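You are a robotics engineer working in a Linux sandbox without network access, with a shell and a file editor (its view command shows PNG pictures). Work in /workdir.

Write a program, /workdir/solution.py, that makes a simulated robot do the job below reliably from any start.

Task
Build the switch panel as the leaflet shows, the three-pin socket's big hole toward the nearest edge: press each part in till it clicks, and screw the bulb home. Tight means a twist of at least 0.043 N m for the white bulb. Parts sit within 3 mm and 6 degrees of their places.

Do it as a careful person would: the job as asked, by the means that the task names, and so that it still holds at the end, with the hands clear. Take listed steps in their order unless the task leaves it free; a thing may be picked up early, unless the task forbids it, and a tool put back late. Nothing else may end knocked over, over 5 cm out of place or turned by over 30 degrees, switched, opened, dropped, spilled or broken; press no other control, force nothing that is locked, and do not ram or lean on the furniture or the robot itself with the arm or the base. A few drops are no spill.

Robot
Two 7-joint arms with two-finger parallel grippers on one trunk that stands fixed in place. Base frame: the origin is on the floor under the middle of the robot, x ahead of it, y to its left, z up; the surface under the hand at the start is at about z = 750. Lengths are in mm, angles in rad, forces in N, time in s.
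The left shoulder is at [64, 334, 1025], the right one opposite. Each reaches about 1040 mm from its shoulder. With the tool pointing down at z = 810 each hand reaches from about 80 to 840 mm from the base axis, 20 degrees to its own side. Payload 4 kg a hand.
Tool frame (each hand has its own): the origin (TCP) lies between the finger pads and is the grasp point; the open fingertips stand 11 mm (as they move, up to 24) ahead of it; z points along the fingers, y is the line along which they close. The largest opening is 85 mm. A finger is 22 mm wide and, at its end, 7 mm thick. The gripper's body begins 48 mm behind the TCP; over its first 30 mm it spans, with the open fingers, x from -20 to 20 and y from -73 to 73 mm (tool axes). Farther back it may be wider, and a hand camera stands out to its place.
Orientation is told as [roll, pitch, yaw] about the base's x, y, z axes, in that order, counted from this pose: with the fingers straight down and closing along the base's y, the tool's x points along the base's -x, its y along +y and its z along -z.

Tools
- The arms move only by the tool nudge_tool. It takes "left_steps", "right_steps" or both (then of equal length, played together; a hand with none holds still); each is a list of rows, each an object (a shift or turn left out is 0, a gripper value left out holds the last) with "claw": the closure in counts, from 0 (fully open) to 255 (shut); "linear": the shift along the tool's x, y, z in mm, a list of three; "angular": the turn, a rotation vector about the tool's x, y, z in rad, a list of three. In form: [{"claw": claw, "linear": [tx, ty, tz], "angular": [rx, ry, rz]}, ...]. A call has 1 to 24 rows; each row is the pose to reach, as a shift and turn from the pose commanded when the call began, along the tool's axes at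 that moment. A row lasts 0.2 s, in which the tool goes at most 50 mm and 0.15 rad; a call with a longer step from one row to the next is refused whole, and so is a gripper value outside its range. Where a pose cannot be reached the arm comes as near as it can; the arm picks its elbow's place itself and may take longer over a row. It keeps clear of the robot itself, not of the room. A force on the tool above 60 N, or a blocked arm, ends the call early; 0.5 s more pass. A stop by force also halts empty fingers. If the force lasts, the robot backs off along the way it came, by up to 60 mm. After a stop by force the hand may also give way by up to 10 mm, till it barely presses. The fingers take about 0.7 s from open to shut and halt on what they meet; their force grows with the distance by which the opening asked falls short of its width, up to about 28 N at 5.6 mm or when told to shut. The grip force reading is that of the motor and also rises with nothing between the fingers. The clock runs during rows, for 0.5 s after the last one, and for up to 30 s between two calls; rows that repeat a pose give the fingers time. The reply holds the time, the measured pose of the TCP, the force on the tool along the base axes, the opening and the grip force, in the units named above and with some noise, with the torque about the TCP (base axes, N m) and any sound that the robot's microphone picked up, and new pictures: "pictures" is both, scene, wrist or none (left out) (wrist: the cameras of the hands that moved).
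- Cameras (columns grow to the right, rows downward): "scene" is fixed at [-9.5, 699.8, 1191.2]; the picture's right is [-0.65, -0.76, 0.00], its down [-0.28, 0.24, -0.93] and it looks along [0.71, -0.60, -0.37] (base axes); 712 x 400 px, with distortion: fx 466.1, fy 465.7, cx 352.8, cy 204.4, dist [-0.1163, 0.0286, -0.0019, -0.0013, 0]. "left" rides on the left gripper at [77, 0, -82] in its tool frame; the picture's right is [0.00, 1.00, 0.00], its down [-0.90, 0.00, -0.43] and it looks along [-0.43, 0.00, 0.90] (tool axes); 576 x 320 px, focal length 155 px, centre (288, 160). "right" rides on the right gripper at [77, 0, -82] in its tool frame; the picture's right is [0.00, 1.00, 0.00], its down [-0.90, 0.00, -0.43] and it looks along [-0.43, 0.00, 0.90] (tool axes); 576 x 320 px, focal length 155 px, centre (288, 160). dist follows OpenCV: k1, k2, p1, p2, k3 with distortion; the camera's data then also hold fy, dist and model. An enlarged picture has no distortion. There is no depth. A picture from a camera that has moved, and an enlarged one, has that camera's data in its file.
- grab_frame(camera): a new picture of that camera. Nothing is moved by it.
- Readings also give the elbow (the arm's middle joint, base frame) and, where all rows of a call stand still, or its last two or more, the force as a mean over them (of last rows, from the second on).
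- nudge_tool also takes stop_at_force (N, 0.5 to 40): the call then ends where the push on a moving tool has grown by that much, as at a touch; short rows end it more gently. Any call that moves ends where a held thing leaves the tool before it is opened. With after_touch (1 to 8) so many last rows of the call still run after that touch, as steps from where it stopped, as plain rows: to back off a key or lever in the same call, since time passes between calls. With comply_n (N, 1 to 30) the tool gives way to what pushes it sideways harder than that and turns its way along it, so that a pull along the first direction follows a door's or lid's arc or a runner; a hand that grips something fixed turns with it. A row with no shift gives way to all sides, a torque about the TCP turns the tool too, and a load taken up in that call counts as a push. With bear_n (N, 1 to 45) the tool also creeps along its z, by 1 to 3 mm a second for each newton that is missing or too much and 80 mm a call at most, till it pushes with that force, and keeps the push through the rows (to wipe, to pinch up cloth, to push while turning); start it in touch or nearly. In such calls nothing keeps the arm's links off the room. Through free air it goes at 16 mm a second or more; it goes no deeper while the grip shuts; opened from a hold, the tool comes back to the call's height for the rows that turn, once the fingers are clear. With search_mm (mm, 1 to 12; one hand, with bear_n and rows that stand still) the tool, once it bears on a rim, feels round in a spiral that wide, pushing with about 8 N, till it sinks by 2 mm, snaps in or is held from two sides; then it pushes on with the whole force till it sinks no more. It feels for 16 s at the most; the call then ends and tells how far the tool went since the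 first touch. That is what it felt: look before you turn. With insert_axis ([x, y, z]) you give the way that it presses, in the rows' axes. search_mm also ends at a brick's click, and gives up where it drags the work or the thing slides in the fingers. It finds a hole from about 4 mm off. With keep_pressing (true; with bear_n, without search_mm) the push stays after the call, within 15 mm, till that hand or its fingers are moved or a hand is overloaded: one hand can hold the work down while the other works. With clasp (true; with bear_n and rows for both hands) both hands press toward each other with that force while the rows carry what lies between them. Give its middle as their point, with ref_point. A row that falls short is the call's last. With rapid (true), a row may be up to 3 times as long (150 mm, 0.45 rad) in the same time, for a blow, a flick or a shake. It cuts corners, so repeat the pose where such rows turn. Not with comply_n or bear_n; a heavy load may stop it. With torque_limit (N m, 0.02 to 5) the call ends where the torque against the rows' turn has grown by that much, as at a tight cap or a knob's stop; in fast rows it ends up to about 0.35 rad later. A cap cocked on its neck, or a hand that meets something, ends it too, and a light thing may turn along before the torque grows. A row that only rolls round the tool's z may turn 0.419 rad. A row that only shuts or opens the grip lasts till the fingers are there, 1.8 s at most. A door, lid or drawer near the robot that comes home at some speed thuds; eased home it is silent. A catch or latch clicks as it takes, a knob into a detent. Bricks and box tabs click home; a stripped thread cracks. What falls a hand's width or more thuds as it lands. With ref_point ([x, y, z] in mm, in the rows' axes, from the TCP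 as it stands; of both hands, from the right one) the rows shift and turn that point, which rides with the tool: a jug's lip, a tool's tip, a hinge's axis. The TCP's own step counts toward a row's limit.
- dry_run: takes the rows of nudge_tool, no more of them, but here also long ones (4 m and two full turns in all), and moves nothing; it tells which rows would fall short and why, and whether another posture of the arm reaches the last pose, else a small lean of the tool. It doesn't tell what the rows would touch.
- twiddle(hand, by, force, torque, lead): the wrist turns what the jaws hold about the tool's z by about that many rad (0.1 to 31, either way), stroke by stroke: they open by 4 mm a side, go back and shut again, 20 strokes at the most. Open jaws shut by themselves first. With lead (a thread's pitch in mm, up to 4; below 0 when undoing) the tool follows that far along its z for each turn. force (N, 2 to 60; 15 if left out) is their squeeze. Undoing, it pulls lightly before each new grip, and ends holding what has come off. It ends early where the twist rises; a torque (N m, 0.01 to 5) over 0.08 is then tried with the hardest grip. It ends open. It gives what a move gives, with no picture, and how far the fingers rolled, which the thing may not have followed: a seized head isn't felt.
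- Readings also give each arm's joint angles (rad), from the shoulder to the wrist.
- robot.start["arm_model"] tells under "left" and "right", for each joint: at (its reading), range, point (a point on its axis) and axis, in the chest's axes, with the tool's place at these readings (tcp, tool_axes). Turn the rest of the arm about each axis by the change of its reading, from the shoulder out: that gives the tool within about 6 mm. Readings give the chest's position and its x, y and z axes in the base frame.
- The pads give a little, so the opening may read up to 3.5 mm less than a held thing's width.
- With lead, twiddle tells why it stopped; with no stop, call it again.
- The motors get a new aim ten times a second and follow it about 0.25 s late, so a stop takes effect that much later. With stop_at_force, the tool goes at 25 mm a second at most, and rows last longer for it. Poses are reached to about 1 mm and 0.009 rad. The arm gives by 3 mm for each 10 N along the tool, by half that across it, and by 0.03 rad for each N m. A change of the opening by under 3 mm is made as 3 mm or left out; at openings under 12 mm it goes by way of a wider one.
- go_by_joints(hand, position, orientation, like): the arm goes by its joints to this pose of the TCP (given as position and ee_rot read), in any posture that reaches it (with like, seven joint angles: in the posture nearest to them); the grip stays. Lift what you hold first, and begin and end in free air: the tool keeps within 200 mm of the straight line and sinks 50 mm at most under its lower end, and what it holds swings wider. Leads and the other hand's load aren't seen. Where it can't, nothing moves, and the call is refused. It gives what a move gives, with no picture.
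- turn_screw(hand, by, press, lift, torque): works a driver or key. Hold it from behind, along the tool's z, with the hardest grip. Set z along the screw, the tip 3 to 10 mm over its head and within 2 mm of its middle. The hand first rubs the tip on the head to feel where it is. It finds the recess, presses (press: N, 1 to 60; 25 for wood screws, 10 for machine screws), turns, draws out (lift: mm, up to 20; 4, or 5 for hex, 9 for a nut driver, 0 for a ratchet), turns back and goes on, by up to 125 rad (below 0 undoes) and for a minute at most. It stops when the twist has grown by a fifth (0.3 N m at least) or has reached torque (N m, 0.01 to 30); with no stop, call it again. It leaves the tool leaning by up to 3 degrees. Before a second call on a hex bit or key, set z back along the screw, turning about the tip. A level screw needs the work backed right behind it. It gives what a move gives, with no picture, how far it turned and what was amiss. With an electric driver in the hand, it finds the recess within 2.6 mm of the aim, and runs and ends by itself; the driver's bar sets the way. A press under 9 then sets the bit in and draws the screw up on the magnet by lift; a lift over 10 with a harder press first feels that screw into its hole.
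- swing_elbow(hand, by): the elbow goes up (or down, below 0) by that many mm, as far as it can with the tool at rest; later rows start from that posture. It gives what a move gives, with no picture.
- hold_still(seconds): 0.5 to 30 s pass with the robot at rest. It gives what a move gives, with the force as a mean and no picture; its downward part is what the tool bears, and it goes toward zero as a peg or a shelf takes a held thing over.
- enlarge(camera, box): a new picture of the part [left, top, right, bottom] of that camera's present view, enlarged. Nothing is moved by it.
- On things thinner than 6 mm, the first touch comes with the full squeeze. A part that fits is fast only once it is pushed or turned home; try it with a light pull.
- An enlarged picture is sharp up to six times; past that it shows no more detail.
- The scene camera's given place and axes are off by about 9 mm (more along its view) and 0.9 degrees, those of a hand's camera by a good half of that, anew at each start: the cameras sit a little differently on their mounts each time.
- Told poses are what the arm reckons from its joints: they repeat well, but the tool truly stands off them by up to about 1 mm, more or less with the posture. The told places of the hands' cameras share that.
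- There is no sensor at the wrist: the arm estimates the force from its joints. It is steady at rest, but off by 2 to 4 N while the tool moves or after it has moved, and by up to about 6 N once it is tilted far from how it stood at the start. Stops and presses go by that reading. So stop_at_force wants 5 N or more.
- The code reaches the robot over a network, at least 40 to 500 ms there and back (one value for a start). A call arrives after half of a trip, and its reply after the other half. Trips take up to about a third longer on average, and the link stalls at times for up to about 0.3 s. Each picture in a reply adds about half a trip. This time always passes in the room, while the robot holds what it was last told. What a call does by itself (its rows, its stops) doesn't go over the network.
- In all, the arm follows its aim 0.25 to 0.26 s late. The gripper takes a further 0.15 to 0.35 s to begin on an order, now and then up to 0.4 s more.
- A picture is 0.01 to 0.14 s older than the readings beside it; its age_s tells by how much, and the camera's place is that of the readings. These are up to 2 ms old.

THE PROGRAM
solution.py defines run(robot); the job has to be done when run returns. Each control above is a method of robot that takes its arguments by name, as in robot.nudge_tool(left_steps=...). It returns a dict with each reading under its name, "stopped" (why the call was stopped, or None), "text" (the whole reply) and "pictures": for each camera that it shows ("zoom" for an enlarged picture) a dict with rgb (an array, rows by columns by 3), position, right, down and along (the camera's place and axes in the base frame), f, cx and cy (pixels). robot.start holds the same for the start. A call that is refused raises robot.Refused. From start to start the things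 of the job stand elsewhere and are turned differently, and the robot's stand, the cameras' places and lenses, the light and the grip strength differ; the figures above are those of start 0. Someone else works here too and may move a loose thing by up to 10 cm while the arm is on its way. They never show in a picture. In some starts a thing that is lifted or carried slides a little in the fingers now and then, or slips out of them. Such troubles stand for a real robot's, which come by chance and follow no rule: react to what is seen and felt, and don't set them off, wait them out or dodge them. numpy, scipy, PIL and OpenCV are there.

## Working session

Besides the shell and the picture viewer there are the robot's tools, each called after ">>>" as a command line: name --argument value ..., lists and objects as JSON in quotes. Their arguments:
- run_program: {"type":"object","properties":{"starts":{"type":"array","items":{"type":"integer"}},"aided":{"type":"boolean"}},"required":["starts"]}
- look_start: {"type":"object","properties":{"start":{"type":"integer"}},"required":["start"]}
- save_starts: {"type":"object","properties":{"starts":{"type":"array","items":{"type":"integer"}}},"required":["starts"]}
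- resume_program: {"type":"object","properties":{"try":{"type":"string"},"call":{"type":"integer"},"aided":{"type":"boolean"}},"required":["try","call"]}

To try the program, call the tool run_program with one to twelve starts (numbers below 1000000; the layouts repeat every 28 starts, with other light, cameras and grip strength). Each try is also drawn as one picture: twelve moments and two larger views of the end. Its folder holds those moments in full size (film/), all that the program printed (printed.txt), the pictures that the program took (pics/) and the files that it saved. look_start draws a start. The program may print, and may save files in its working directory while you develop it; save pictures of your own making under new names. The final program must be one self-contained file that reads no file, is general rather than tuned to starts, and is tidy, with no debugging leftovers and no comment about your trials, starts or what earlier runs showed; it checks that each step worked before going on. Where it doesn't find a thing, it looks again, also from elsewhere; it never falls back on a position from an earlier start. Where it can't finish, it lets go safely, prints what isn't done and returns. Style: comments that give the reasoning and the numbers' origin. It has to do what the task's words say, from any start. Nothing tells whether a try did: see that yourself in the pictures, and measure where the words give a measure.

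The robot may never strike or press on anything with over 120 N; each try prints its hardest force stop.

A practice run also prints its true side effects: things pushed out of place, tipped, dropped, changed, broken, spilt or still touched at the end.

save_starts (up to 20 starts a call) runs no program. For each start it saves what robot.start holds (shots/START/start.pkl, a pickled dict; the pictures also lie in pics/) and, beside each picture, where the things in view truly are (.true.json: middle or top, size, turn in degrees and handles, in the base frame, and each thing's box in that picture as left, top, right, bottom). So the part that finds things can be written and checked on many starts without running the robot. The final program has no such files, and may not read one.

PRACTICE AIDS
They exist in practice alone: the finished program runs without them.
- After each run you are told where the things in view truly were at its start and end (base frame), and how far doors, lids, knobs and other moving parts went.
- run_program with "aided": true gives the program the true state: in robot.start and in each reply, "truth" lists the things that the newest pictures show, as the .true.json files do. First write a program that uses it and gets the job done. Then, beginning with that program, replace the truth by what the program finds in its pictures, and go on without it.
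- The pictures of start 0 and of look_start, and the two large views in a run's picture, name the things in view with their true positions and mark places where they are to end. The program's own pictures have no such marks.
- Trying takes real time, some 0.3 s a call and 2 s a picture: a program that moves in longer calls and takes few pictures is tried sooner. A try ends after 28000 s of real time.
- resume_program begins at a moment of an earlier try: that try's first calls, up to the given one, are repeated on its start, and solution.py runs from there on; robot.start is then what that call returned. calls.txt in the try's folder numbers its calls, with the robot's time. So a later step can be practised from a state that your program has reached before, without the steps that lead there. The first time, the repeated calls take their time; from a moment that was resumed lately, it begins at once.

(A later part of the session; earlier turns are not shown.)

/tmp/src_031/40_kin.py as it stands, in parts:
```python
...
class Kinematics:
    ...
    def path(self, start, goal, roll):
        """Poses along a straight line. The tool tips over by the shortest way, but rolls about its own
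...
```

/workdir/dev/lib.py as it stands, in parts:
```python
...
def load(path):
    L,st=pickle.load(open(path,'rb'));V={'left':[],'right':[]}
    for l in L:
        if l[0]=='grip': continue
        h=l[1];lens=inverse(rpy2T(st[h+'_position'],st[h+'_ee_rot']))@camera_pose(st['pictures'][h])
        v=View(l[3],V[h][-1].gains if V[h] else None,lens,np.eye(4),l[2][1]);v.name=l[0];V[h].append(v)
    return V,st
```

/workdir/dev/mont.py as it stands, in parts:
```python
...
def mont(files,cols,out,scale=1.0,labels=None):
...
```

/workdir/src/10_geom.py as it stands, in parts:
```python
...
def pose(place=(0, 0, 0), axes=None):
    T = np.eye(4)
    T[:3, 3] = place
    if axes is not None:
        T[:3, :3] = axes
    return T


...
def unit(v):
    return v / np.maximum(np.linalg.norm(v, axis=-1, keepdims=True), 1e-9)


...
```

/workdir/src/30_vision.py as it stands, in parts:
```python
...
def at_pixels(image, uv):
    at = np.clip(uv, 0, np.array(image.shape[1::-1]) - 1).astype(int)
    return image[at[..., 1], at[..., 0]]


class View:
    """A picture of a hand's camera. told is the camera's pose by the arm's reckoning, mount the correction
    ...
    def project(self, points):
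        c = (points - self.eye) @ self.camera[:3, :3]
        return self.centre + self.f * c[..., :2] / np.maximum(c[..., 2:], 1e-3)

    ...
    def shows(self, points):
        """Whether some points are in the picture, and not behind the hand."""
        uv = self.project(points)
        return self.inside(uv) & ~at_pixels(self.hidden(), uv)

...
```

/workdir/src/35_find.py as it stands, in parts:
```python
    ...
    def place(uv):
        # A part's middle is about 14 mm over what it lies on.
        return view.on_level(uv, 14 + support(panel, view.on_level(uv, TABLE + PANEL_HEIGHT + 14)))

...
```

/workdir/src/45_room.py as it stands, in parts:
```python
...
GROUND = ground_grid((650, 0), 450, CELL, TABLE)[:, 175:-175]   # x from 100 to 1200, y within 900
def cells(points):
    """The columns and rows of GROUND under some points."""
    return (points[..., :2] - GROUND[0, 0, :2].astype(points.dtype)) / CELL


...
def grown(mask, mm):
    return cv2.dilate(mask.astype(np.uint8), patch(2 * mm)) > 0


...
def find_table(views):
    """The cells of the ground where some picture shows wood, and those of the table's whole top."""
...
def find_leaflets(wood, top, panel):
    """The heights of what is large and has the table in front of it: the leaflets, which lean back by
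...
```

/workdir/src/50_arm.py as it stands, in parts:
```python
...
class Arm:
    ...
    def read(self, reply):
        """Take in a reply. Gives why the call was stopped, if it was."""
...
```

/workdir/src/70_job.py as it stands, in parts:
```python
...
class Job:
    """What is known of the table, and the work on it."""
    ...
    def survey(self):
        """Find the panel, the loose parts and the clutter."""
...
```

>>> run_program --starts '[112,113,114,115,116,117,118,119,120,121]'

```text
start 112: the program ran to its end; ended at 1406 s after 664 calls; force stops 0; side effects: none; picture: runs/032_start112/film.png
truly, at the start (base frame, mm): switch panel box middle [698.0, 60.0, 777.0], turned -90.0 degrees; white switch middle [458.0, 105.0, 762.0], turned -46.0 degrees; white switch middle [719.0, 396.0, 762.0], turned -73.0 degrees; white switch middle [633.0, 474.0, 762.0], turned -135.0 degrees; white switch middle [876.0, 332.0, 762.0], turned -20.0 degrees; white switch middle [430.0, 363.0, 762.0], turned 84.0 degrees; white switch middle [651.0, 318.0, 762.0], turned 116.0 degrees; porcelain fuse middle [840.0, 47.0, 762.0], turned -67.0 degrees; porcelain fuse middle [767.0, 307.0, 762.0], turned 42.0 degrees; porcelain fuse middle [869.0, 458.0, 762.0], turned -20.0 degrees; red indicator middle [402.0, -237.0, 762.0], turned -31.0 degrees; two-pin socket middle [607.0, -321.0, 762.0], turned 104.0 degrees; three-pin socket middle [672.0, -197.0, 762.0], turned 169.0 degrees; fan regulator middle [540.0, 74.0, 767.0], turned -48.0 degrees; batten holder middle [599.0, -168.0, 772.0], turned 82.0 degrees; blue knob middle [873.0, -225.0, 758.0], turned -101.0 degrees
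truly, at the end (base frame, mm): switch panel box middle [696.0, 60.0, 777.0], turned -90.0 degrees; white switch middle [651.0, 85.0, 791.0], turned -90.0 degrees; white switch middle [651.0, 45.0, 791.0], turned 91.0 degrees; white switch middle [651.0, 125.0, 791.0], turned -90.0 degrees; white switch middle [651.0, 5.0, 791.0], turned 90.0 degrees; white switch middle [650.0, 205.0, 791.0], turned 90.0 degrees; white switch middle [650.0, 165.0, 791.0], turned -90.0 degrees; porcelain fuse middle [738.0, 207.0, 811.0], turned 90.0 degrees; porcelain fuse middle [738.0, 122.0, 811.0], turned 90.0 degrees; porcelain fuse middle [738.0, 164.0, 811.0], turned 91.0 degrees; red indicator middle [651.0, -35.0, 790.0], turned 90.0 degrees; two-pin socket middle [650.0, -80.0, 788.0], turned -90.0 degrees; three-pin socket middle [738.0, 71.0, 788.0], turned -90.0 degrees; fan regulator middle [738.0, 9.0, 794.0], turned -90.0 degrees; batten holder middle [738.0, -65.0, 802.0], turned 1.0 degrees; blue knob middle [738.0, 9.0, 809.0], turned -101.0 degrees
Looking again: the three-pin socket isn't in the fingers
The panel is built.

start 113: the program ran to its end; ended at 1268 s after 519 calls; force stops 0; side effects: none; picture: runs/032_start113/film.png
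truly, at the start (base frame, mm): switch panel box middle [598.0, -40.0, 777.0], turned -90.0 degrees; white switch middle [424.0, -47.0, 762.0], turned -159.0 degrees; white switch middle [734.0, 167.0, 762.0], turned -107.0 degrees; white switch middle [392.0, 50.0, 762.0], turned -80.0 degrees; white switch middle [569.0, 202.0, 762.0], turned 48.0 degrees; white switch middle [580.0, 309.0, 762.0], turned 176.0 degrees; white switch middle [511.0, 338.0, 762.0], turned 96.0 degrees; porcelain fuse middle [742.0, 9.0, 762.0], turned 42.0 degrees; porcelain fuse middle [839.0, 263.0, 762.0], turned -38.0 degrees; porcelain fuse middle [737.0, 254.0, 762.0], turned -43.0 degrees; red indicator middle [412.0, -245.0, 762.0], turned -108.0 degrees; two-pin socket middle [461.0, -168.0, 762.0], turned -80.0 degrees; three-pin socket middle [363.0, -369.0, 762.0], turned -137.0 degrees; fan regulator middle [738.0, -153.0, 767.0], turned -120.0 degrees; batten holder middle [452.0, -331.0, 772.0], turned -96.0 degrees; blue knob middle [573.0, -339.0, 758.0], turned -28.0 degrees
truly, at the end (base frame, mm): switch panel box middle [598.0, -40.0, 777.0], turned -90.0 degrees; white switch middle [552.0, 25.0, 791.0], turned -90.0 degrees; white switch middle [552.0, -15.0, 791.0], turned -90.0 degrees; white switch middle [552.0, -95.0, 791.0], turned 90.0 degrees; white switch middle [552.0, -55.0, 791.0], turned 90.0 degrees; white switch middle [552.0, 105.0, 791.0], turned 90.0 degrees; white switch middle [552.0, 65.0, 791.0], turned 90.0 degrees; porcelain fuse middle [640.0, 64.0, 811.0], turned 90.0 degrees; porcelain fuse middle [640.0, 106.0, 811.0], turned 90.0 degrees; red indicator middle [552.0, -135.0, 790.0], turned -90.0 degrees; two-pin socket middle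 [552.0, -180.0, 788.0], turned -90.0 degrees; three-pin socket middle [640.0, -30.0, 788.0], turned -90.0 degrees; fan regulator middle [640.0, -92.0, 794.0], turned -90.0 degrees; batten holder middle [640.0, -166.0, 802.0], turned 90.0 degrees; blue knob middle [640.0, -92.0, 809.0], turned -118.0 degrees; white bulb middle [640.0, -166.0, 841.0], turned -76.0 degrees
The panel is built.

start 114: the program ran to its end; ended at 1093 s after 518 calls; force stops 0; side effects: none; picture: runs/032_start114/film.png
truly, at the start (base frame, mm): switch panel box middle [598.0, 10.0, 777.0], turned -90.0 degrees; white switch middle [599.0, 243.0, 762.0], turned -57.0 degrees; white switch middle [389.0, 421.0, 762.0], turned 121.0 degrees; white switch middle [730.0, 234.0, 762.0], turned 104.0 degrees; white switch middle [438.0, 225.0, 762.0], turned -90.0 degrees; white switch middle [387.0, 49.0, 762.0], turned 152.0 degrees; white switch middle [741.0, 421.0, 762.0], turned 169.0 degrees; porcelain fuse middle [739.0, 29.0, 762.0], turned 61.0 degrees; porcelain fuse middle [377.0, 153.0, 762.0], turned 151.0 degrees; porcelain fuse middle [543.0, 368.0, 762.0], turned -28.0 degrees; red indicator middle [464.0, -172.0, 762.0], turned 162.0 degrees; two-pin socket middle [353.0, -357.0, 762.0], turned -174.0 degrees; three-pin socket middle [329.0, -114.0, 762.0], turned -67.0 degrees; fan regulator middle [712.0, -436.0, 767.0], turned -163.0 degrees; batten holder middle [879.0, -279.0, 772.0], turned -35.0 degrees; blue knob middle [750.0, -140.0, 758.0], turned -111.0 degrees
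truly, at the end (base frame, mm): switch panel box middle [596.0, 11.0, 777.0], turned -89.0 degrees; white switch middle [550.0, -5.0, 791.0], turned 91.0 degrees; white switch middle [548.0, 155.0, 791.0], turned 91.0 degrees; white switch middle [550.0, 35.0, 791.0], turned -89.0 degrees; white switch middle [551.0, -45.0, 791.0], turned 91.0 degrees; white switch middle [549.0, 75.0, 791.0], turned -89.0 degrees; white switch middle [549.0, 115.0, 791.0], turned -89.0 degrees; porcelain fuse middle [637.0, 74.0, 811.0], turned 91.0 degrees; porcelain fuse middle [637.0, 115.0, 811.0], turned 91.0 degrees; porcelain fuse middle [636.0, 157.0, 811.0], turned -89.0 degrees; red indicator middle [551.0, -85.0, 790.0], turned -89.0 degrees; two-pin socket middle [551.0, -130.0, 788.0], turned 91.0 degrees; three-pin socket middle [638.0, 21.0, 788.0], turned -89.0 degrees; fan regulator middle [638.0, -41.0, 794.0], turned 91.0 degrees; batten holder middle [639.0, -115.0, 802.0], turned -90.0 degrees; blue knob middle [638.0, -41.0, 809.0], turned 160.0 degrees
The panel is built.

start 115: the program ran to its end; ended at 1058 s after 511 calls; force stops 0; side effects: none; picture: runs/032_start115/film.png
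truly, at the start (base frame, mm): switch panel box middle [598.0, -90.0, 777.0], turned -90.0 degrees; white switch middle [368.0, -17.0, 762.0], turned -124.0 degrees; white switch middle [325.0, 82.0, 762.0], turned 159.0 degrees; white switch middle [397.0, 225.0, 762.0], turned -66.0 degrees; white switch middle [817.0, 256.0, 762.0], turned 31.0 degrees; white switch middle [648.0, 151.0, 762.0], turned -127.0 degrees; white switch middle [528.0, 132.0, 762.0], turned 133.0 degrees; porcelain fuse middle [625.0, 365.0, 762.0], turned 156.0 degrees; porcelain fuse middle [597.0, 244.0, 762.0], turned 166.0 degrees; porcelain fuse middle [734.0, 185.0, 762.0], turned 107.0 degrees; red indicator middle [291.0, -185.0, 762.0], turned -161.0 degrees; two-pin socket middle [466.0, -90.0, 762.0], turned 143.0 degrees; three-pin socket middle [327.0, -479.0, 762.0], turned -8.0 degrees; fan regulator middle [604.0, -307.0, 767.0], turned -93.0 degrees; batten holder middle [581.0, -446.0, 772.0], turned 58.0 degrees; blue knob middle [713.0, -512.0, 758.0], turned 142.0 degrees
truly, at the end (base frame, mm): switch panel box middle [599.0, -90.0, 777.0], turned -90.0 degrees; white switch middle [553.0, -105.0, 791.0], turned 90.0 degrees; white switch middle [553.0, -25.0, 791.0], turned -90.0 degrees; white switch middle [553.0, 15.0, 791.0], turned 90.0 degrees; white switch middle [553.0, 55.0, 791.0], turned 90.0 degrees; white switch middle [553.0, -145.0, 791.0], turned 90.0 degrees; white switch middle [553.0, -65.0, 791.0], turned -90.0 degrees; porcelain fuse middle [640.0, -28.0, 811.0], turned 90.0 degrees; porcelain fuse middle [640.0, 14.0, 811.0], turned 90.0 degrees; porcelain fuse middle [640.0, 56.0, 811.0], turned 90.0 degrees; red indicator middle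 [553.0, -185.0, 791.0], turned -90.0 degrees; two-pin socket middle [553.0, -230.0, 788.0], turned -90.0 degrees; three-pin socket middle [641.0, -79.0, 788.0], turned -90.0 degrees; fan regulator middle [641.0, -141.0, 794.0], turned 90.0 degrees; batten holder middle [641.0, -215.0, 802.0], turned -91.0 degrees; blue knob middle [641.0, -141.0, 809.0], turned 52.0 degrees
The panel is built.

start 116: the program ran to its end; ended at 1607 s after 686 calls; force stops 0; side effects: none; picture: runs/032_start116/film.png
truly, at the start (base frame, mm): switch panel box middle [598.0, -90.0, 777.0], turned -90.0 degrees; white switch middle [461.0, -72.0, 762.0], turned -16.0 degrees; white switch middle [342.0, 102.0, 762.0], turned -13.0 degrees; white switch middle [760.0, 324.0, 762.0], turned -58.0 degrees; white switch middle [420.0, 49.0, 762.0], turned 116.0 degrees; white switch middle [504.0, 253.0, 762.0], turned -170.0 degrees; white switch middle [522.0, 184.0, 762.0], turned 114.0 degrees; porcelain fuse middle [551.0, 341.0, 762.0], turned 139.0 degrees; porcelain fuse middle [597.0, 195.0, 762.0], turned -10.0 degrees; porcelain fuse middle [753.0, 174.0, 762.0], turned 57.0 degrees; red indicator middle [356.0, -135.0, 762.0], turned 107.0 degrees; two-pin socket middle [504.0, -497.0, 762.0], turned -95.0 degrees; three-pin socket middle [847.0, -374.0, 762.0], turned -18.0 degrees; fan regulator middle [741.0, -169.0, 767.0], turned 121.0 degrees; batten holder middle [496.0, -348.0, 772.0], turned 158.0 degrees; blue knob middle [385.0, -70.0, 758.0], turned -163.0 degrees
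truly, at the end (base frame, mm): switch panel box middle [598.0, -90.0, 777.0], turned -90.0 degrees; white switch middle [552.0, -105.0, 791.0], turned -90.0 degrees; white switch middle [552.0, 15.0, 791.0], turned 90.0 degrees; white switch middle [552.0, 55.0, 791.0], turned 90.0 degrees; white switch middle [552.0, -25.0, 791.0], turned -90.0 degrees; white switch middle [552.0, -145.0, 791.0], turned 90.0 degrees; white switch middle [552.0, -65.0, 791.0], turned -90.0 degrees; porcelain fuse middle [640.0, -28.0, 811.0], turned -91.0 degrees; porcelain fuse middle [640.0, 56.0, 811.0], turned 89.0 degrees; porcelain fuse middle [640.0, 14.0, 811.0], turned 90.0 degrees; red indicator middle [552.0, -185.0, 790.0], turned -90.0 degrees; two-pin socket middle [551.0, -230.0, 788.0], turned 90.0 degrees; three-pin socket middle [640.0, -80.0, 788.0], turned -90.0 degrees; fan regulator middle [639.0, -142.0, 794.0], turned 89.0 degrees; batten holder middle [639.0, -216.0, 802.0], turned -1.0 degrees; blue knob middle [639.0, -142.0, 809.0], turned 107.0 degrees
Looking again: the fuse isn't where it was seen
Looking again: the bulb doesn't sit in the fingers as it should
The panel is built.

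start 117: the program ran to its end; ended at 1129 s after 552 calls; force stops 0; side effects: none; picture: runs/032_start117/film.png
truly, at the start (base frame, mm): switch panel box middle [648.0, 60.0, 777.0], turned -90.0 degrees; white switch middle [599.0, 278.0, 762.0], turned -158.0 degrees; white switch middle [546.0, 367.0, 762.0], turned -54.0 degrees; white switch middle [691.0, 424.0, 762.0], turned -109.0 degrees; white switch middle [862.0, 360.0, 762.0], turned 146.0 degrees; white switch middle [521.0, 459.0, 762.0], turned 135.0 degrees; white switch middle [782.0, 198.0, 762.0], turned -26.0 degrees; porcelain fuse middle [508.0, 209.0, 762.0], turned 111.0 degrees; porcelain fuse middle [408.0, 361.0, 762.0], turned 36.0 degrees; porcelain fuse middle [695.0, 316.0, 762.0], turned -64.0 degrees; red indicator middle [732.0, -369.0, 762.0], turned -57.0 degrees; two-pin socket middle [673.0, -256.0, 762.0], turned 170.0 degrees; three-pin socket middle [512.0, 8.0, 762.0], turned 5.0 degrees; fan regulator middle [876.0, -267.0, 767.0], turned -178.0 degrees; batten holder middle [468.0, -225.0, 772.0], turned 124.0 degrees; blue knob middle [782.0, 47.0, 758.0], turned 133.0 degrees
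truly, at the end (base frame, mm): switch panel box middle [648.0, 60.0, 777.0], turned -90.0 degrees; white switch middle [602.0, 165.0, 791.0], turned -90.0 degrees; white switch middle [602.0, 45.0, 791.0], turned 90.0 degrees; white switch middle [602.0, 5.0, 791.0], turned 90.0 degrees; white switch middle [602.0, 85.0, 791.0], turned -90.0 degrees; white switch middle [602.0, 205.0, 791.0], turned 90.0 degrees; white switch middle [602.0, 125.0, 791.0], turned -90.0 degrees; porcelain fuse middle [690.0, 122.0, 811.0], turned 90.0 degrees; porcelain fuse middle [690.0, 206.0, 811.0], turned -90.0 degrees; porcelain fuse middle [690.0, 164.0, 811.0], turned 90.0 degrees; red indicator middle [602.0, -35.0, 790.0], turned -90.0 degrees; two-pin socket middle [602.0, -80.0, 788.0], turned -90.0 degrees; three-pin socket middle [690.0, 70.0, 788.0], turned -90.0 degrees; fan regulator middle [690.0, 8.0, 794.0], turned -90.0 degrees; batten holder middle [690.0, -66.0, 802.0], turned 1.0 degrees; blue knob middle [690.0, 8.0, 809.0], turned 59.0 degrees
The panel is built.

start 118: the program ran to its end; ended at 1067 s after 528 calls; force stops 0; side effects: none; picture: runs/032_start118/film.png
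truly, at the start (base frame, mm): switch panel box middle [588.0, 51.0, 777.0], turned -91.0 degrees; white switch middle [393.0, 94.0, 762.0], turned -171.0 degrees; white switch middle [671.0, 366.0, 762.0], turned 177.0 degrees; white switch middle [439.0, 181.0, 762.0], turned 76.0 degrees; white switch middle [741.0, -11.0, 762.0], turned 1.0 degrees; white switch middle [730.0, 183.0, 762.0], turned -153.0 degrees; white switch middle [556.0, 460.0, 762.0], turned -102.0 degrees; porcelain fuse middle [704.0, 282.0, 762.0], turned 155.0 degrees; porcelain fuse middle [603.0, 362.0, 762.0], turned 77.0 degrees; porcelain fuse middle [557.0, 280.0, 762.0], turned 93.0 degrees; red indicator middle [751.0, -302.0, 762.0], turned 153.0 degrees; two-pin socket middle [753.0, -99.0, 762.0], turned 47.0 degrees; three-pin socket middle [416.0, -320.0, 762.0], turned 4.0 degrees; fan regulator middle [578.0, -188.0, 767.0], turned 74.0 degrees; batten holder middle [675.0, -383.0, 772.0], turned -153.0 degrees; blue knob middle [461.0, 91.0, 758.0], turned 104.0 degrees
truly, at the end (base frame, mm): switch panel box middle [587.0, 52.0, 777.0], turned -91.0 degrees; white switch middle [542.0, 78.0, 791.0], turned -91.0 degrees; white switch middle [543.0, 118.0, 791.0], turned -91.0 degrees; white switch middle [544.0, 198.0, 791.0], turned 89.0 degrees; white switch middle [541.0, 38.0, 791.0], turned -91.0 degrees; white switch middle [543.0, 158.0, 791.0], turned -91.0 degrees; white switch middle [541.0, -2.0, 791.0], turned 89.0 degrees; porcelain fuse middle [631.0, 155.0, 811.0], turned 89.0 degrees; porcelain fuse middle [630.0, 113.0, 811.0], turned 90.0 degrees; porcelain fuse middle [632.0, 197.0, 811.0], turned 89.0 degrees; red indicator middle [540.0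, -42.0, 791.0], turned -91.0 degrees; two-pin socket middle [539.0, -87.0, 788.0], turned -91.0 degrees; three-pin socket middle [629.0, 61.0, 788.0], turned -91.0 degrees; fan regulator middle [628.0, -1.0, 794.0], turned -91.0 degrees; batten holder middle [627.0, -75.0, 802.0], turned -1.0 degrees; blue knob middle [628.0, -1.0, 809.0], turned 13.0 degrees
The panel is built.

start 119: the program ran to its end; ended at 1642 s after 919 calls; force stops 0; side effects: none; picture: runs/032_start119/film.png
truly, at the start (base frame, mm): switch panel box middle [443.0, -24.0, 777.0], turned 84.0 degrees; white switch middle [626.0, 274.0, 762.0], turned 116.0 degrees; white switch middle [599.0, 207.0, 762.0], turned -98.0 degrees; white switch middle [539.0, 291.0, 762.0], turned -32.0 degrees; white switch middle [667.0, 140.0, 762.0], turned 8.0 degrees; white switch middle [636.0, 41.0, 762.0], turned -122.0 degrees; white switch middle [472.0, 283.0, 762.0], turned -177.0 degrees; porcelain fuse middle [703.0, 365.0, 762.0], turned -54.0 degrees; porcelain fuse middle [731.0, 253.0, 762.0], turned -19.0 degrees; porcelain fuse middle [728.0, 29.0, 762.0], turned 17.0 degrees; red indicator middle [624.0, -350.0, 762.0], turned -174.0 degrees; two-pin socket middle [636.0, -142.0, 762.0], turned 22.0 degrees; three-pin socket middle [553.0, -391.0, 762.0], turned 176.0 degrees; fan regulator middle [518.0, -469.0, 767.0], turned 86.0 degrees; batten holder middle [379.0, -375.0, 772.0], turned 153.0 degrees; blue knob middle [551.0, -251.0, 758.0], turned -132.0 degrees
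truly, at the end (base frame, mm): switch panel box middle [437.0, -20.0, 777.0], turned 82.0 degrees; white switch middle [485.0, -12.0, 791.0], turned 82.0 degrees; white switch middle [474.0, -91.0, 791.0], turned 82.0 degrees; white switch middle [468.0, -130.0, 791.0], turned 82.0 degrees; white switch middle [463.0, -170.0, 791.0], turned -98.0 degrees; white switch middle [491.0, 28.0, 791.0], turned 82.0 degrees; white switch middle [479.0, -51.0, 791.0], turned 82.0 degrees; porcelain fuse middle [387.0, -76.0, 811.0], turned 82.0 degrees; porcelain fuse middle [381.0, -118.0, 811.0], turned 82.0 degrees; porcelain fuse middle [375.0, -159.0, 811.0], turned 81.0 degrees; red indicator middle [496.0, 68.0, 790.0], turned -98.0 degrees; two-pin socket middle [502.0, 112.0, 788.0], turned 82.0 degrees; three-pin socket middle [394.0, -24.0, 788.0], turned 82.0 degrees; fan regulator middle [403.0, 37.0, 794.0], turned 82.0 degrees; batten holder middle [413.0, 111.0, 802.0], turned 172.0 degrees; blue knob middle [403.0, 37.0, 809.0], turned -49.0 degrees
Looking again: the fan regulator doesn't go into its place
Looking again: the panel isn't where it was seen
Looking again: the green plug isn't in the fingers
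Looking again: the green plug isn't where it was seen
Looking again: the green plug isn't where it was seen
Looking again: the green plug isn't where it was seen
Looking again: the green plug isn't where it was seen
Looking again: the green plug isn't where it was seen
Looking again: the green plug isn't where it was seen
Looking again: the green plug isn't where it was seen
Not done: green plug, black plug, bulb

start 120: the program ran to its end; ended at 1439 s after 685 calls; force stops 0; side effects: none; picture: runs/032_start120/film.png
truly, at the start (base frame, mm): switch panel box middle [578.0, -49.0, 777.0], turned -88.0 degrees; white switch middle [399.0, 158.0, 762.0], turned 104.0 degrees; white switch middle [535.0, 353.0, 762.0], turned -114.0 degrees; white switch middle [460.0, 328.0, 762.0], turned 12.0 degrees; white switch middle [782.0, 239.0, 762.0], turned 38.0 degrees; white switch middle [702.0, 286.0, 762.0], turned -90.0 degrees; white switch middle [774.0, 319.0, 762.0], turned -169.0 degrees; porcelain fuse middle [580.0, 233.0, 762.0], turned 42.0 degrees; porcelain fuse middle [701.0, 211.0, 762.0], turned -85.0 degrees; porcelain fuse middle [846.0, 271.0, 762.0], turned 2.0 degrees; red indicator middle [543.0, -275.0, 762.0], turned 113.0 degrees; two-pin socket middle [481.0, -384.0, 762.0], turned -168.0 degrees; three-pin socket middle [445.0, -294.0, 762.0], turned 72.0 degrees; fan regulator middle [384.0, 14.0, 767.0], turned -114.0 degrees; batten holder middle [554.0, -359.0, 772.0], turned 109.0 degrees; blue knob middle [763.0, -324.0, 758.0], turned -81.0 degrees
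truly, at the end (base frame, mm): switch panel box middle [575.0, -48.0, 777.0], turned -87.0 degrees; white switch middle [526.0, 15.0, 791.0], turned -87.0 degrees; white switch middle [532.0, -105.0, 791.0], turned 93.0 degrees; white switch middle [524.0, 55.0, 791.0], turned 93.0 degrees; white switch middle [522.0, 95.0, 791.0], turned 93.0 degrees; white switch middle [530.0, -65.0, 791.0], turned 93.0 degrees; white switch middle [528.0, -25.0, 791.0], turned 93.0 degrees; porcelain fuse middle [609.0, 100.0, 811.0], turned 93.0 degrees; porcelain fuse middle [611.0, 58.0, 811.0], turned 93.0 degrees; porcelain fuse middle [614.0, 16.0, 811.0], turned 93.0 degrees; red indicator middle [534.0, -145.0, 790.0], turned -87.0 degrees; two-pin socket middle [536.0, -190.0, 788.0], turned 93.0 degrees; three-pin socket middle [616.0, -36.0, 788.0], turned -87.0 degrees; fan regulator middle [619.0, -98.0, 794.0], turned 93.0 degrees; batten holder middle [623.0, -171.0, 802.0], turned -87.0 degrees; blue knob middle [619.0, -98.0, 809.0], turned -138.0 degrees
Looking again: the fuse isn't in the fingers
Looking again: the fuse isn't in the fingers
The panel is built.

start 121: the program ran to its end; ended at 1509 s after 709 calls; force stops 0; side effects: none; picture: runs/032_start121/film.png
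truly, at the start (base frame, mm): switch panel box middle [659.0, 2.0, 777.0], turned -90.0 degrees; white switch middle [430.0, -62.0, 762.0], turned 166.0 degrees; white switch middle [523.0, 67.0, 762.0], turned 9.0 degrees; white switch middle [727.0, 441.0, 762.0], turned -11.0 degrees; white switch middle [491.0, 339.0, 762.0], turned 100.0 degrees; white switch middle [867.0, 324.0, 762.0], turned 91.0 degrees; white switch middle [464.0, 422.0, 762.0], turned -87.0 degrees; porcelain fuse middle [650.0, 305.0, 762.0], turned -45.0 degrees; porcelain fuse middle [517.0, 203.0, 762.0], turned -26.0 degrees; porcelain fuse middle [777.0, 259.0, 762.0], turned 174.0 degrees; red indicator middle [500.0, -25.0, 762.0], turned -80.0 degrees; two-pin socket middle [541.0, -229.0, 762.0], turned 172.0 degrees; three-pin socket middle [630.0, -356.0, 762.0], turned 19.0 degrees; fan regulator middle [426.0, -279.0, 767.0], turned -78.0 degrees; batten holder middle [831.0, -457.0, 772.0], turned -137.0 degrees; blue knob middle [515.0, -155.0, 758.0], turned -2.0 degrees
truly, at the end (base frame, mm): switch panel box middle [659.0, 2.0, 777.0], turned -90.0 degrees; white switch middle [430.0, -62.0, 762.0], turned 166.0 degrees; white switch middle [523.0, 67.0, 762.0], turned 9.0 degrees; white switch middle [727.0, 441.0, 762.0], turned -11.0 degrees; white switch middle [491.0, 339.0, 762.0], turned 100.0 degrees; white switch middle [867.0, 324.0, 762.0], turned 91.0 degrees; white switch middle [464.0, 422.0, 762.0], turned -87.0 degrees; porcelain fuse middle [701.0, 106.0, 811.0], turned 90.0 degrees; porcelain fuse middle [700.0, 148.0, 811.0], turned 90.0 degrees; porcelain fuse middle [701.0, 64.0, 811.0], turned 90.0 degrees; red indicator middle [500.0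, -25.0, 762.0], turned -80.0 degrees; two-pin socket middle [541.0, -229.0, 762.0], turned 172.0 degrees; three-pin socket middle [701.0, 12.0, 788.0], turned -90.0 degrees; fan regulator middle [426.0, -279.0, 767.0], turned -78.0 degrees; batten holder middle [831.0, -457.0, 772.0], turned -137.0 degrees; blue knob middle [515.0, -155.0, 758.0], turned -2.0 degrees
Looking again: no batten holder is to be seen
Looking again: no batten holder is to be seen
Looking again: no batten holder is to be seen
Looking again: no hand can get at the batten holder
Looking again: no hand can get at the batten holder
Looking again: no batten holder is to be seen
Looking again: no batten holder is to be seen
Looking again: the batten holder isn't where it was seen
Not done: batten holder, fan regulator, white switch, white switch, white switch, white switch, white switch, white switch, two-pin socket, red indicator, blue knob, green plug, black plug, bulb
```

View /workdir/runs/032_start121/film.png

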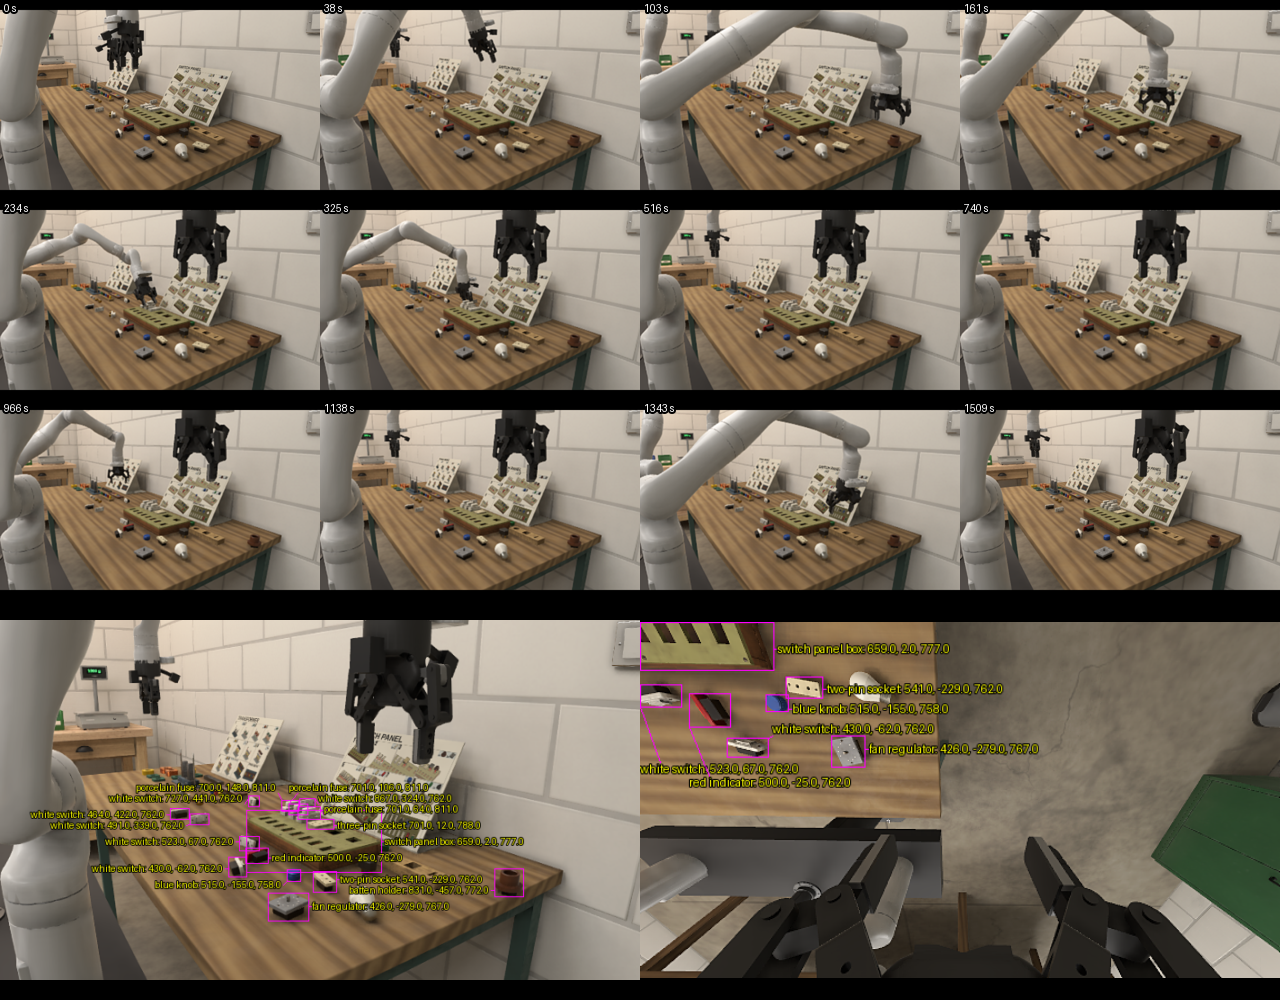

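```bash
cd /workdir && cat dev/fh.py dev/lib.py dev/mont.py; ls runs/032_start121/pics | grep png | tr '\n' ' ' | cut -c1-1500; grep -c . runs/032_start121/calls.txt; cat runs/032_start121/pics/$(ls runs/032_start121/pics | grep json | sed -n 5p)
```

```text
exec(open('/workdir/dev/lib.py').read())
from PIL import Image
import os,collections
KIT=[k for st in STEPS for k,_ in st]
KINDS={k.name:k for k in KIT}
def built(st): return PANEL+([Solid(*s) for s in st['built']] if 'built' in st else [s.moved(T) for k,T in st['seated'] for s in KINDS[k].solids])
_B={}
def SOL(n): return PANEL if n=='panel' else _B['b'][:n[1]] if isinstance(n,tuple) else KINDS[n].solids
_pm={}
def picfile(run,call):
    if run not in _pm:
        cs=[int(l.split()[0]) for l in open(f'runs/{run}/calls.txt') if 'enlarge' in l]
        fs=sorted(glob.glob(f'runs/{run}/pics/*_zoom.png'),key=lambda f:int(os.path.basename(f).split('_')[0]));_pm[run]=dict(zip(cs,fs))
    return _pm[run][call]
def mkview(run,rec):
    call,arm,gains,lens,mount,opening=rec;f=picfile(run,call)
    c=json.load(open(f[:-3]+'json'));c['rgb']=np.array(Image.open(f).convert('RGB'));return View(c,gains,lens,mount,opening)
def recs(pat):
    for d in sorted(glob.glob(f'runs/{pat}*')):
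        if os.path.exists(d+'/fits.pkl'):
            _B['b']=built(pickle.loads(zlib.decompress(open(max(glob.glob(d+'/state*.pkl'),key=lambda f:int(f.split('state')[1][:-4])),'rb').read())))
            for r in pickle.load(open(d+'/fits.pkl','rb')):
                r['run']=os.path.basename(d)
                if r['solids'] and all(n for n,_ in r['others']): yield r
def ov(view,solids,T,others,text=''):
    im=np.clip(view.rgb,0,255).astype('u1')[...,::-1].copy();s=outline_samples(view,solids,T,list(others),300)
    if s is not None:
        for u in view.project(s[0]): cv2.circle(im,(int(u[0]*16-8),int(u[1]*16-8)),9,(255,0,255),-1,cv2.LINE_AA,4)
    cv2.putText(im,text,(4,16),0,.5,(0,255,255),1);return im
def sheet(ims,cols,path,crop=None):
    if crop: ims=[np.r_[i[:20,:crop],i[20:,288-crop//2:288+crop//2]] for i in ims]
    while len(ims)%cols: ims.append(ims[0]*0)
    cv2.imwrite(path,np.vstack([np.hstack(ims[i:i+cols]) for i in range(0,len(ims),cols)]))
def oth(r): return [(SOL(n),T) for n,T in r['others']]
import zlib
def state(run,call): return pickle.loads(zlib.decompress(open(f'runs/{run}/state{call:03d}.pkl','rb').read()))
def surveys(run): return [int(m) for m in re.findall(r'SURVEY #(\d+)',open(f'runs/{run}/printed.txt').read())]
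def survey_views(run,call):
    st=state(run,call);picfile(run,min(int(l.split()[0]) for l in open(f'runs/{run}/calls.txt') if 'enlarge' in l))
    cs=[c for c in sorted(_pm[run]) if c<=call][-28:];V=[]
    for i,c in enumerate(cs):
        left=i<12 or i>=26
        lens,f,size,mount,gains=st['arms'][0 if left else 1]
        V.append(mkview(run,(c,None,gains,lens,mount,85)))
    fixed=[(built(st),st['panel'])]
    top=np.unpackbits(st['top'])[:GROUND[...,0].size].reshape(GROUND.shape[:2])>0
    return st,V,[v for i,v in enumerate(V) if i%3 or i>=24],fixed,top
def crops(views,place,span,path,items=(),n=6):
    vs=sorted([v for v in views if v.shows(place[None])[0]],key=lambda v:v.pixel(place)/max(unit(v.eye-place)[2],.1)**2)[:n];ims=[]
    for v in vs:
        s=320/(span/v.pixel(place));u=v.project(place)
        M=np.array([[s,0,160-s*(u[0]-.5)],[0,s,160-s*(u[1]-.5)]]);im=cv2.warpAffine(np.clip(v.rgb,0,255).astype('u1')[...,::-1],M,(320,320),flags=cv2.INTER_CUBIC)
        for sol,T,o in items:
            q=outline_samples(v,sol,T,o,200)
            if q is not None:
                for p in (v.project(q[0])-u)*s+160: cv2.circle(im,(int(p[0]),int(p[1])),1,(255,0,255),-1)
        ims.append(im)
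    while len(ims)<n: ims.append(np.zeros((320,320,3),"u1"))
    if path: cv2.imwrite(path,np.hstack(ims))
    return ims
def redo(run,call,earlier=False):
    st,V,C,fixed,top=survey_views(run,call);wood,top=find_table(V);leaf=find_leaflets(wood,top,st['panel']);allowed=~grown(~top,30)&~grown(leaf>0,8)&(np.abs(GROUND[...,1])<640)
    E=[]
    if earlier:
        prev=max(c for c in (int(f[-7:-4]) for f in glob.glob(f'runs/{run}/state???.pkl')) if c<call)
        E=[Part(KINDS[k],T) for k,T,_,_ in state(run,prev)['loose']]
    t=time.time();F=find_parts(C,[KINDS[k] for k,_ in st['todo']],fixed,allowed,E,lambda p:(print('  closer',p.round()),C)[1])
    return st,C,fixed,F,time.time()-t
import sys,pickle,time,glob,json
sys.path.insert(0,'/workdir/dev')
for f in sorted(glob.glob('/workdir/src/*.py')): exec(compile(open(f).read(),f,'exec'))
from mont import mont
np.set_printoptions(precision=2,suppress=True,linewidth=170)
NAMES={'white switch':SWITCH,'porcelain fuse':FUSE,'red indicator':LAMP,'two-pin socket':TWO_PIN,'three-pin socket':THREE_PIN,'fan regulator':REGULATOR,'batten holder':HOLDER,'blue knob':KNOB}
def rpy2T(p,r): return pose(p,Rotation.from_euler('xyz',r).as_matrix()@DOWN)
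def truth_of(n):
    out={}
    for c in('left','right','scene'):
        for t in json.load(open(f'/workdir/shots/{n%28}/pics/000_{c}.true.json'))['things']: out[tuple(t['centre'])]=t
    return list(out.values())
def overlay(view,items,scale=1):
    im=cv2.resize(np.clip(view.rgb,0,255).astype('u1')[...,::-1],None,fx=scale,fy=scale,interpolation=cv2.INTER_CUBIC)
    for i,(solids,T) in enumerate(items):
        s=outline_samples(view,solids,T,items[:i]+items[i+1:],300)
        if s is None: continue
        for u in view.project(s[0])*scale: cv2.circle(im,(int(u[0]*16-8),int(u[1]*16-8)),8,(255,0,255),-1,cv2.LINE_AA,4)
    return im
def load(path):
    L,st=pickle.load(open(path,'rb'));V={'left':[],'right':[]}
    for l in L:
        if l[0]=='grip': continue
        h=l[1];lens=inverse(rpy2T(st[h+'_position'],st[h+'_ee_rot']))@camera_pose(st['pictures'][h])
        v=View(l[3],V[h][-1].gains if V[h] else None,lens,np.eye(4),l[2][1]);v.name=l[0];V[h].append(v)
    return V,st
import sys,cv2,numpy as np
def mont(files,cols,out,scale=1.0,labels=None):
    ims=[cv2.imread(f) if isinstance(f,str) else f for f in files]
    ims=[cv2.resize(i,None,fx=scale,fy=scale,interpolation=cv2.INTER_CUBIC if scale>1 else cv2.INTER_AREA) for i in ims]
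    h=max(i.shape[0] for i in ims);w=max(i.shape[1] for i in ims)
    rows=(len(ims)+cols-1)//cols
    M=np.zeros((rows*h,cols*w,3),np.uint8)
    for k,i in enumerate(ims):
        i=i.copy()
        if labels: cv2.putText(i,str(labels[k]),(4,16),0,0.55,(0,255,255),1,cv2.LINE_AA)
        M[k//cols*h:k//cols*h+i.shape[0],k%cols*w:k%cols*w+i.shape[1]]=i
    cv2.imwrite(out,M)
if __name__=='__main__':
    fs=sys.argv[4:]
    mont(fs,int(sys.argv[2]),sys.argv[1],float(sys.argv[3]),[f.split('/')[-1][:-4] for f in fs])
000_left.png 000_right.png 000_scene.png 008_zoom.png 009_zoom.png 010_zoom.png 013_zoom.png 014_zoom.png 015_zoom.png 017_zoom.png 018_zoom.png 019_zoom.png 022_zoom.png 023_zoom.png 024_zoom.png 028_zoom.png 029_zoom.png 030_zoom.png 032_zoom.png 033_zoom.png 034_zoom.png 037_zoom.png 038_zoom.png 039_zoom.png 041_zoom.png 042_zoom.png 043_zoom.png 046_zoom.png 049_zoom.png 053_zoom.png 056_zoom.png 060_zoom.png 063_zoom.png 068_zoom.png 071_zoom.png 074_zoom.png 076_zoom.png 081_zoom.png 084_zoom.png 086_zoom.png 089_zoom.png 093_zoom.png 102_zoom.png 110_zoom.png 118_zoom.png 119_zoom.png 130_zoom.png 137_zoom.png 144_zoom.png 151_zoom.png 159_zoom.png 160_zoom.png 170_zoom.png 176_zoom.png 183_zoom.png 191_zoom.png 198_zoom.png 199_zoom.png 209_zoom.png 217_zoom.png 224_zoom.png 225_zoom.png 226_zoom.png 236_zoom.png 245_zoom.png 246_zoom.png 247_zoom.png 249_zoom.png 250_zoom.png 251_zoom.png 254_zoom.png 255_zoom.png 256_zoom.png 258_zoom.png 259_zoom.png 260_zoom.png 263_zoom.png 264_zoom.png 265_zoom.png 267_zoom.png 268_zoom.png 269_zoom.png 271_zoom.png 272_zoom.png 273_zoom.png 275_zoom.png 276_zoom.png 277_zoom.png 279_zoom.png 282_zoom.png 285_zoom.png 287_zoom.png 291_zoom.png 293_zoom.png 297_zoom.png 299_zoom.png 302_zoom.png 304_zoom.png 308_zoom.png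 310_zoom.png 312_zoom.png 315_zoom.png 320_zoom.png 321_zoom.png 322_zoom.png 324_zoom.png 325_zoom.png 326_zoom.png 328_zoom.png 329_zoom.png 330_zoom.png 332_zoom.png 333_zoom.png 334_zoom.png 337_zoom.png 338
709
{"position": [497.3, 520.5, 1150.3], "right": [0.0048, -1.0, 0.0049], "down": [-0.9015, -0.0022, 0.4327], "along": [-0.4327, -0.0065, -0.9015], "f": 401.2, "cx": 143.5, "cy": 216.8, "age_s": 0.046}
```

```bash
cd /workdir && cat > dev/rp.py <<'E'
# replay the surveys of any run from its pictures
exec(open('/workdir/dev/fh.py').read())
_ST=pickle.load(open('/workdir/shots/0/start.pkl','rb'))
class FakeRobot:
    start=_ST
    class Refused(Exception): pass
def pics_of(run):
    return sorted(glob.glob(f'runs/{run}/pics/*_zoom.png'),key=lambda f:int(os.path.basename(f).split('_')[0]))
def loadpic(f):
    c=json.load(open(f[:-3]+'json'));c['rgb']=np.array(Image.open(f).convert('RGB'));return c
def survey_starts(run):
    F=pics_of(run);J=[json.load(open(f[:-3]+'json')) for f in F]
    return [i for i in range(len(F)-27) if all(np.linalg.norm(np.array(J[i+k]['position'])-J[0]['position'])<12 for k in range(3)) and J[i]['f']<J[i+1]['f']*0.9]
class Replay(Job):
    def __init__(s,run):
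        Job.__init__(s,FakeRobot());s.files=pics_of(run);s.at=0;s.V=[]
        for a in s.arms: a.look=(lambda a:lambda p,span:s.next(a))(a)
    def next(s,a):
        v=View(loadpic(s.files[s.at]),a.gains,a.lens,a.mount,85);v.file=s.files[s.at];a.gains=v.gains;s.at+=1;s.V.append(v);return v
    def park(s,but=None): pass
    def go(s,*a): pass
    def closer(s,place):
        # the recorded close views that look at this place, else the survey's
        out=[]
        for f in s.files[s.at:s.at+20]:
            c=loadpic(f)
            if c['f']<420 and abs(c['position'][2]-1150)<5: break
            for a in s.arms[::-1] if place[1]<0 else s.arms:
                v=View(c,a.gains,a.lens,a.mount,85);v.file=f
                if np.linalg.norm(v.project(place)-v.size/2)<25 and abs(np.linalg.norm(v.eye-place)-215)<15: out.append(v)
                break
        print('  closer',place.round(),len(out));return out[:2] or s.V[-28:]
    def at_survey(s,i): s.at=i;s.V=[];s.survey();return s
def showmap(j,path,extra=None,box=(200,1100,-700,700)):
    im=np.zeros((*GROUND.shape[:2],3),'f4');w=np.zeros(GROUND.shape[:2],'f4')+1e-9
    for v in j.V:
        k=v.shows(GROUND)*unit(v.eye-GROUND)[...,2]**10*v.f**2;im+=k[...,None]*at_pixels(v.rgb,v.project(GROUND));w+=k
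    im=np.clip(im/w[...,None],0,255).astype('u1')[...,::-1].copy()
    for m,c in [(j.top,(0,255,0))]+(extra or []):
        cv2.drawContours(im,cv2.findContours(m.astype('u1'),cv2.RETR_LIST,cv2.CHAIN_APPROX_NONE)[0],-1,c,1)
    a=cells(np.array([[box[0],box[2]],[box[1],box[3]]],float)).astype(int)
    im=im[a[0,1]:a[1,1],a[0,0]:a[1,0]];im=cv2.resize(im.transpose(1,0,2)[::-1,::-1],None,fx=1.6,fy=1.6,interpolation=cv2.INTER_LINEAR);cv2.imwrite(path,im)
E
export OMP_NUM_THREADS=1 OPENBLAS_NUM_THREADS=1; cat > /tmp/a.py <<'E'
exec(open('/workdir/dev/rp.py').read())
run='032_start121';print(survey_starts(run))
j=Replay(run).at_survey(0)
for p in j.loose: print(p.kind.name,p.pose[:3,3].round(),end='; ')
wood,top=find_table(j.V);leaf=find_leaflets(wood,top,j.panel)
showmap(j,'view/a.png',[(~grown(~top,30)&~grown(leaf>0,8),(255,0,255)),(leaf>0,(0,0,255))])
E
python3 /tmp/a.py
```

```text
[0, 61, 99, 137, 175, 213, 251, 289]
  closer [ 831. -435.  764.] 2
  closer [727. 549. 764.] 2
  closer [745. 596. 764.] 2
  closer [ 736. -270.  764.] 2
  closer [ 734. -214.  764.] 2
fuse [783. 258. 762.]; white switch [726. 441. 762.]; fuse [511. 205. 762.]; red indicator [500. -24. 762.]; blue knob [ 515. -155.  750.]; white switch [463. 423. 762.]; white switch [867. 323. 762.]; two-pin socket [ 540. -229.  766.]; green plug [ 799. -126.  759.]; fan regulator [ 425. -279.  766.]; bulb [ 523. -386.  762.]; white switch [491. 338. 762.]; white switch [431. -62. 761.]; white switch [522.  67. 762.]; fuse [645. 309. 762.]; three-pin socket [ 630. -356.  766.]; black plug [ 663. -223.  763.]; 
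```

View /workdir/view/a.png

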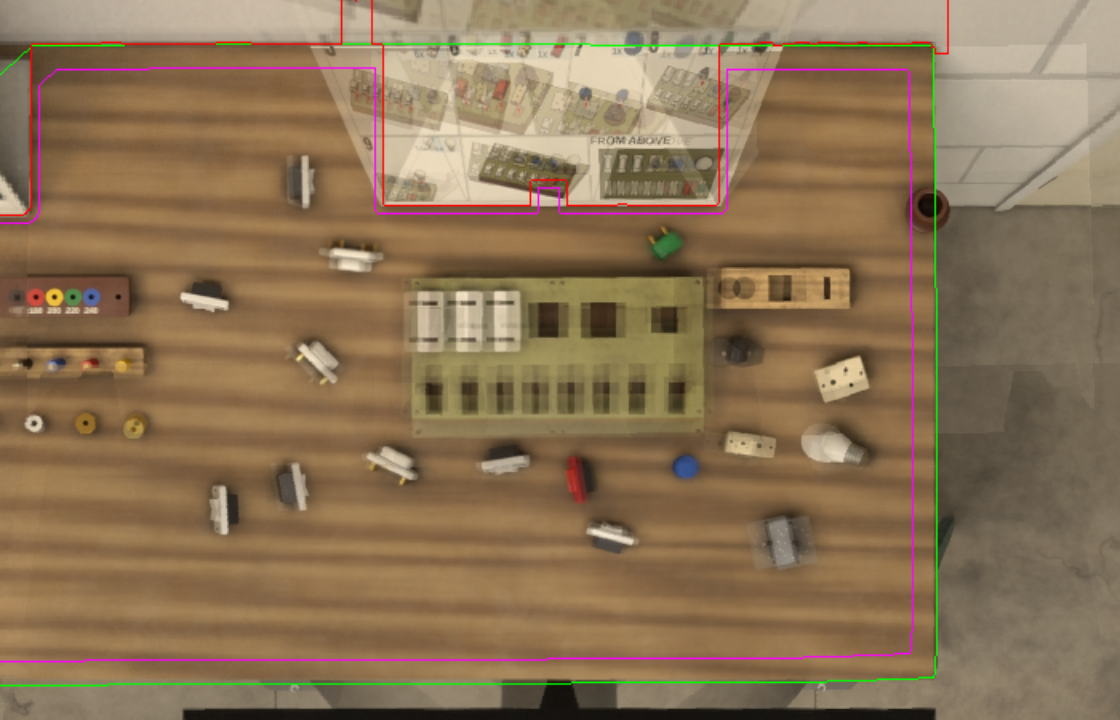

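```bash
cd /workdir && export OMP_NUM_THREADS=1 OPENBLAS_NUM_THREADS=1; cat > /tmp/a.py <<'E'
exec(open('/workdir/dev/rp.py').read())
run='032_start119';S=survey_starts(run);print(S);F=pics_of(run)
print([os.path.basename(F[i])[:-9] for i in S])
mont(F[S[1]-12:S[1]],4,'view/a.png',0.55,[os.path.basename(f)[:-9] for f in F[S[1]-12:S[1]]])
E
python3 /tmp/a.py
```

```text
[0, 62, 112, 163, 192, 221, 250, 279, 308, 337]
['008', '268', '448', '634', '684', '733', '783', '832', '882', '932']
```

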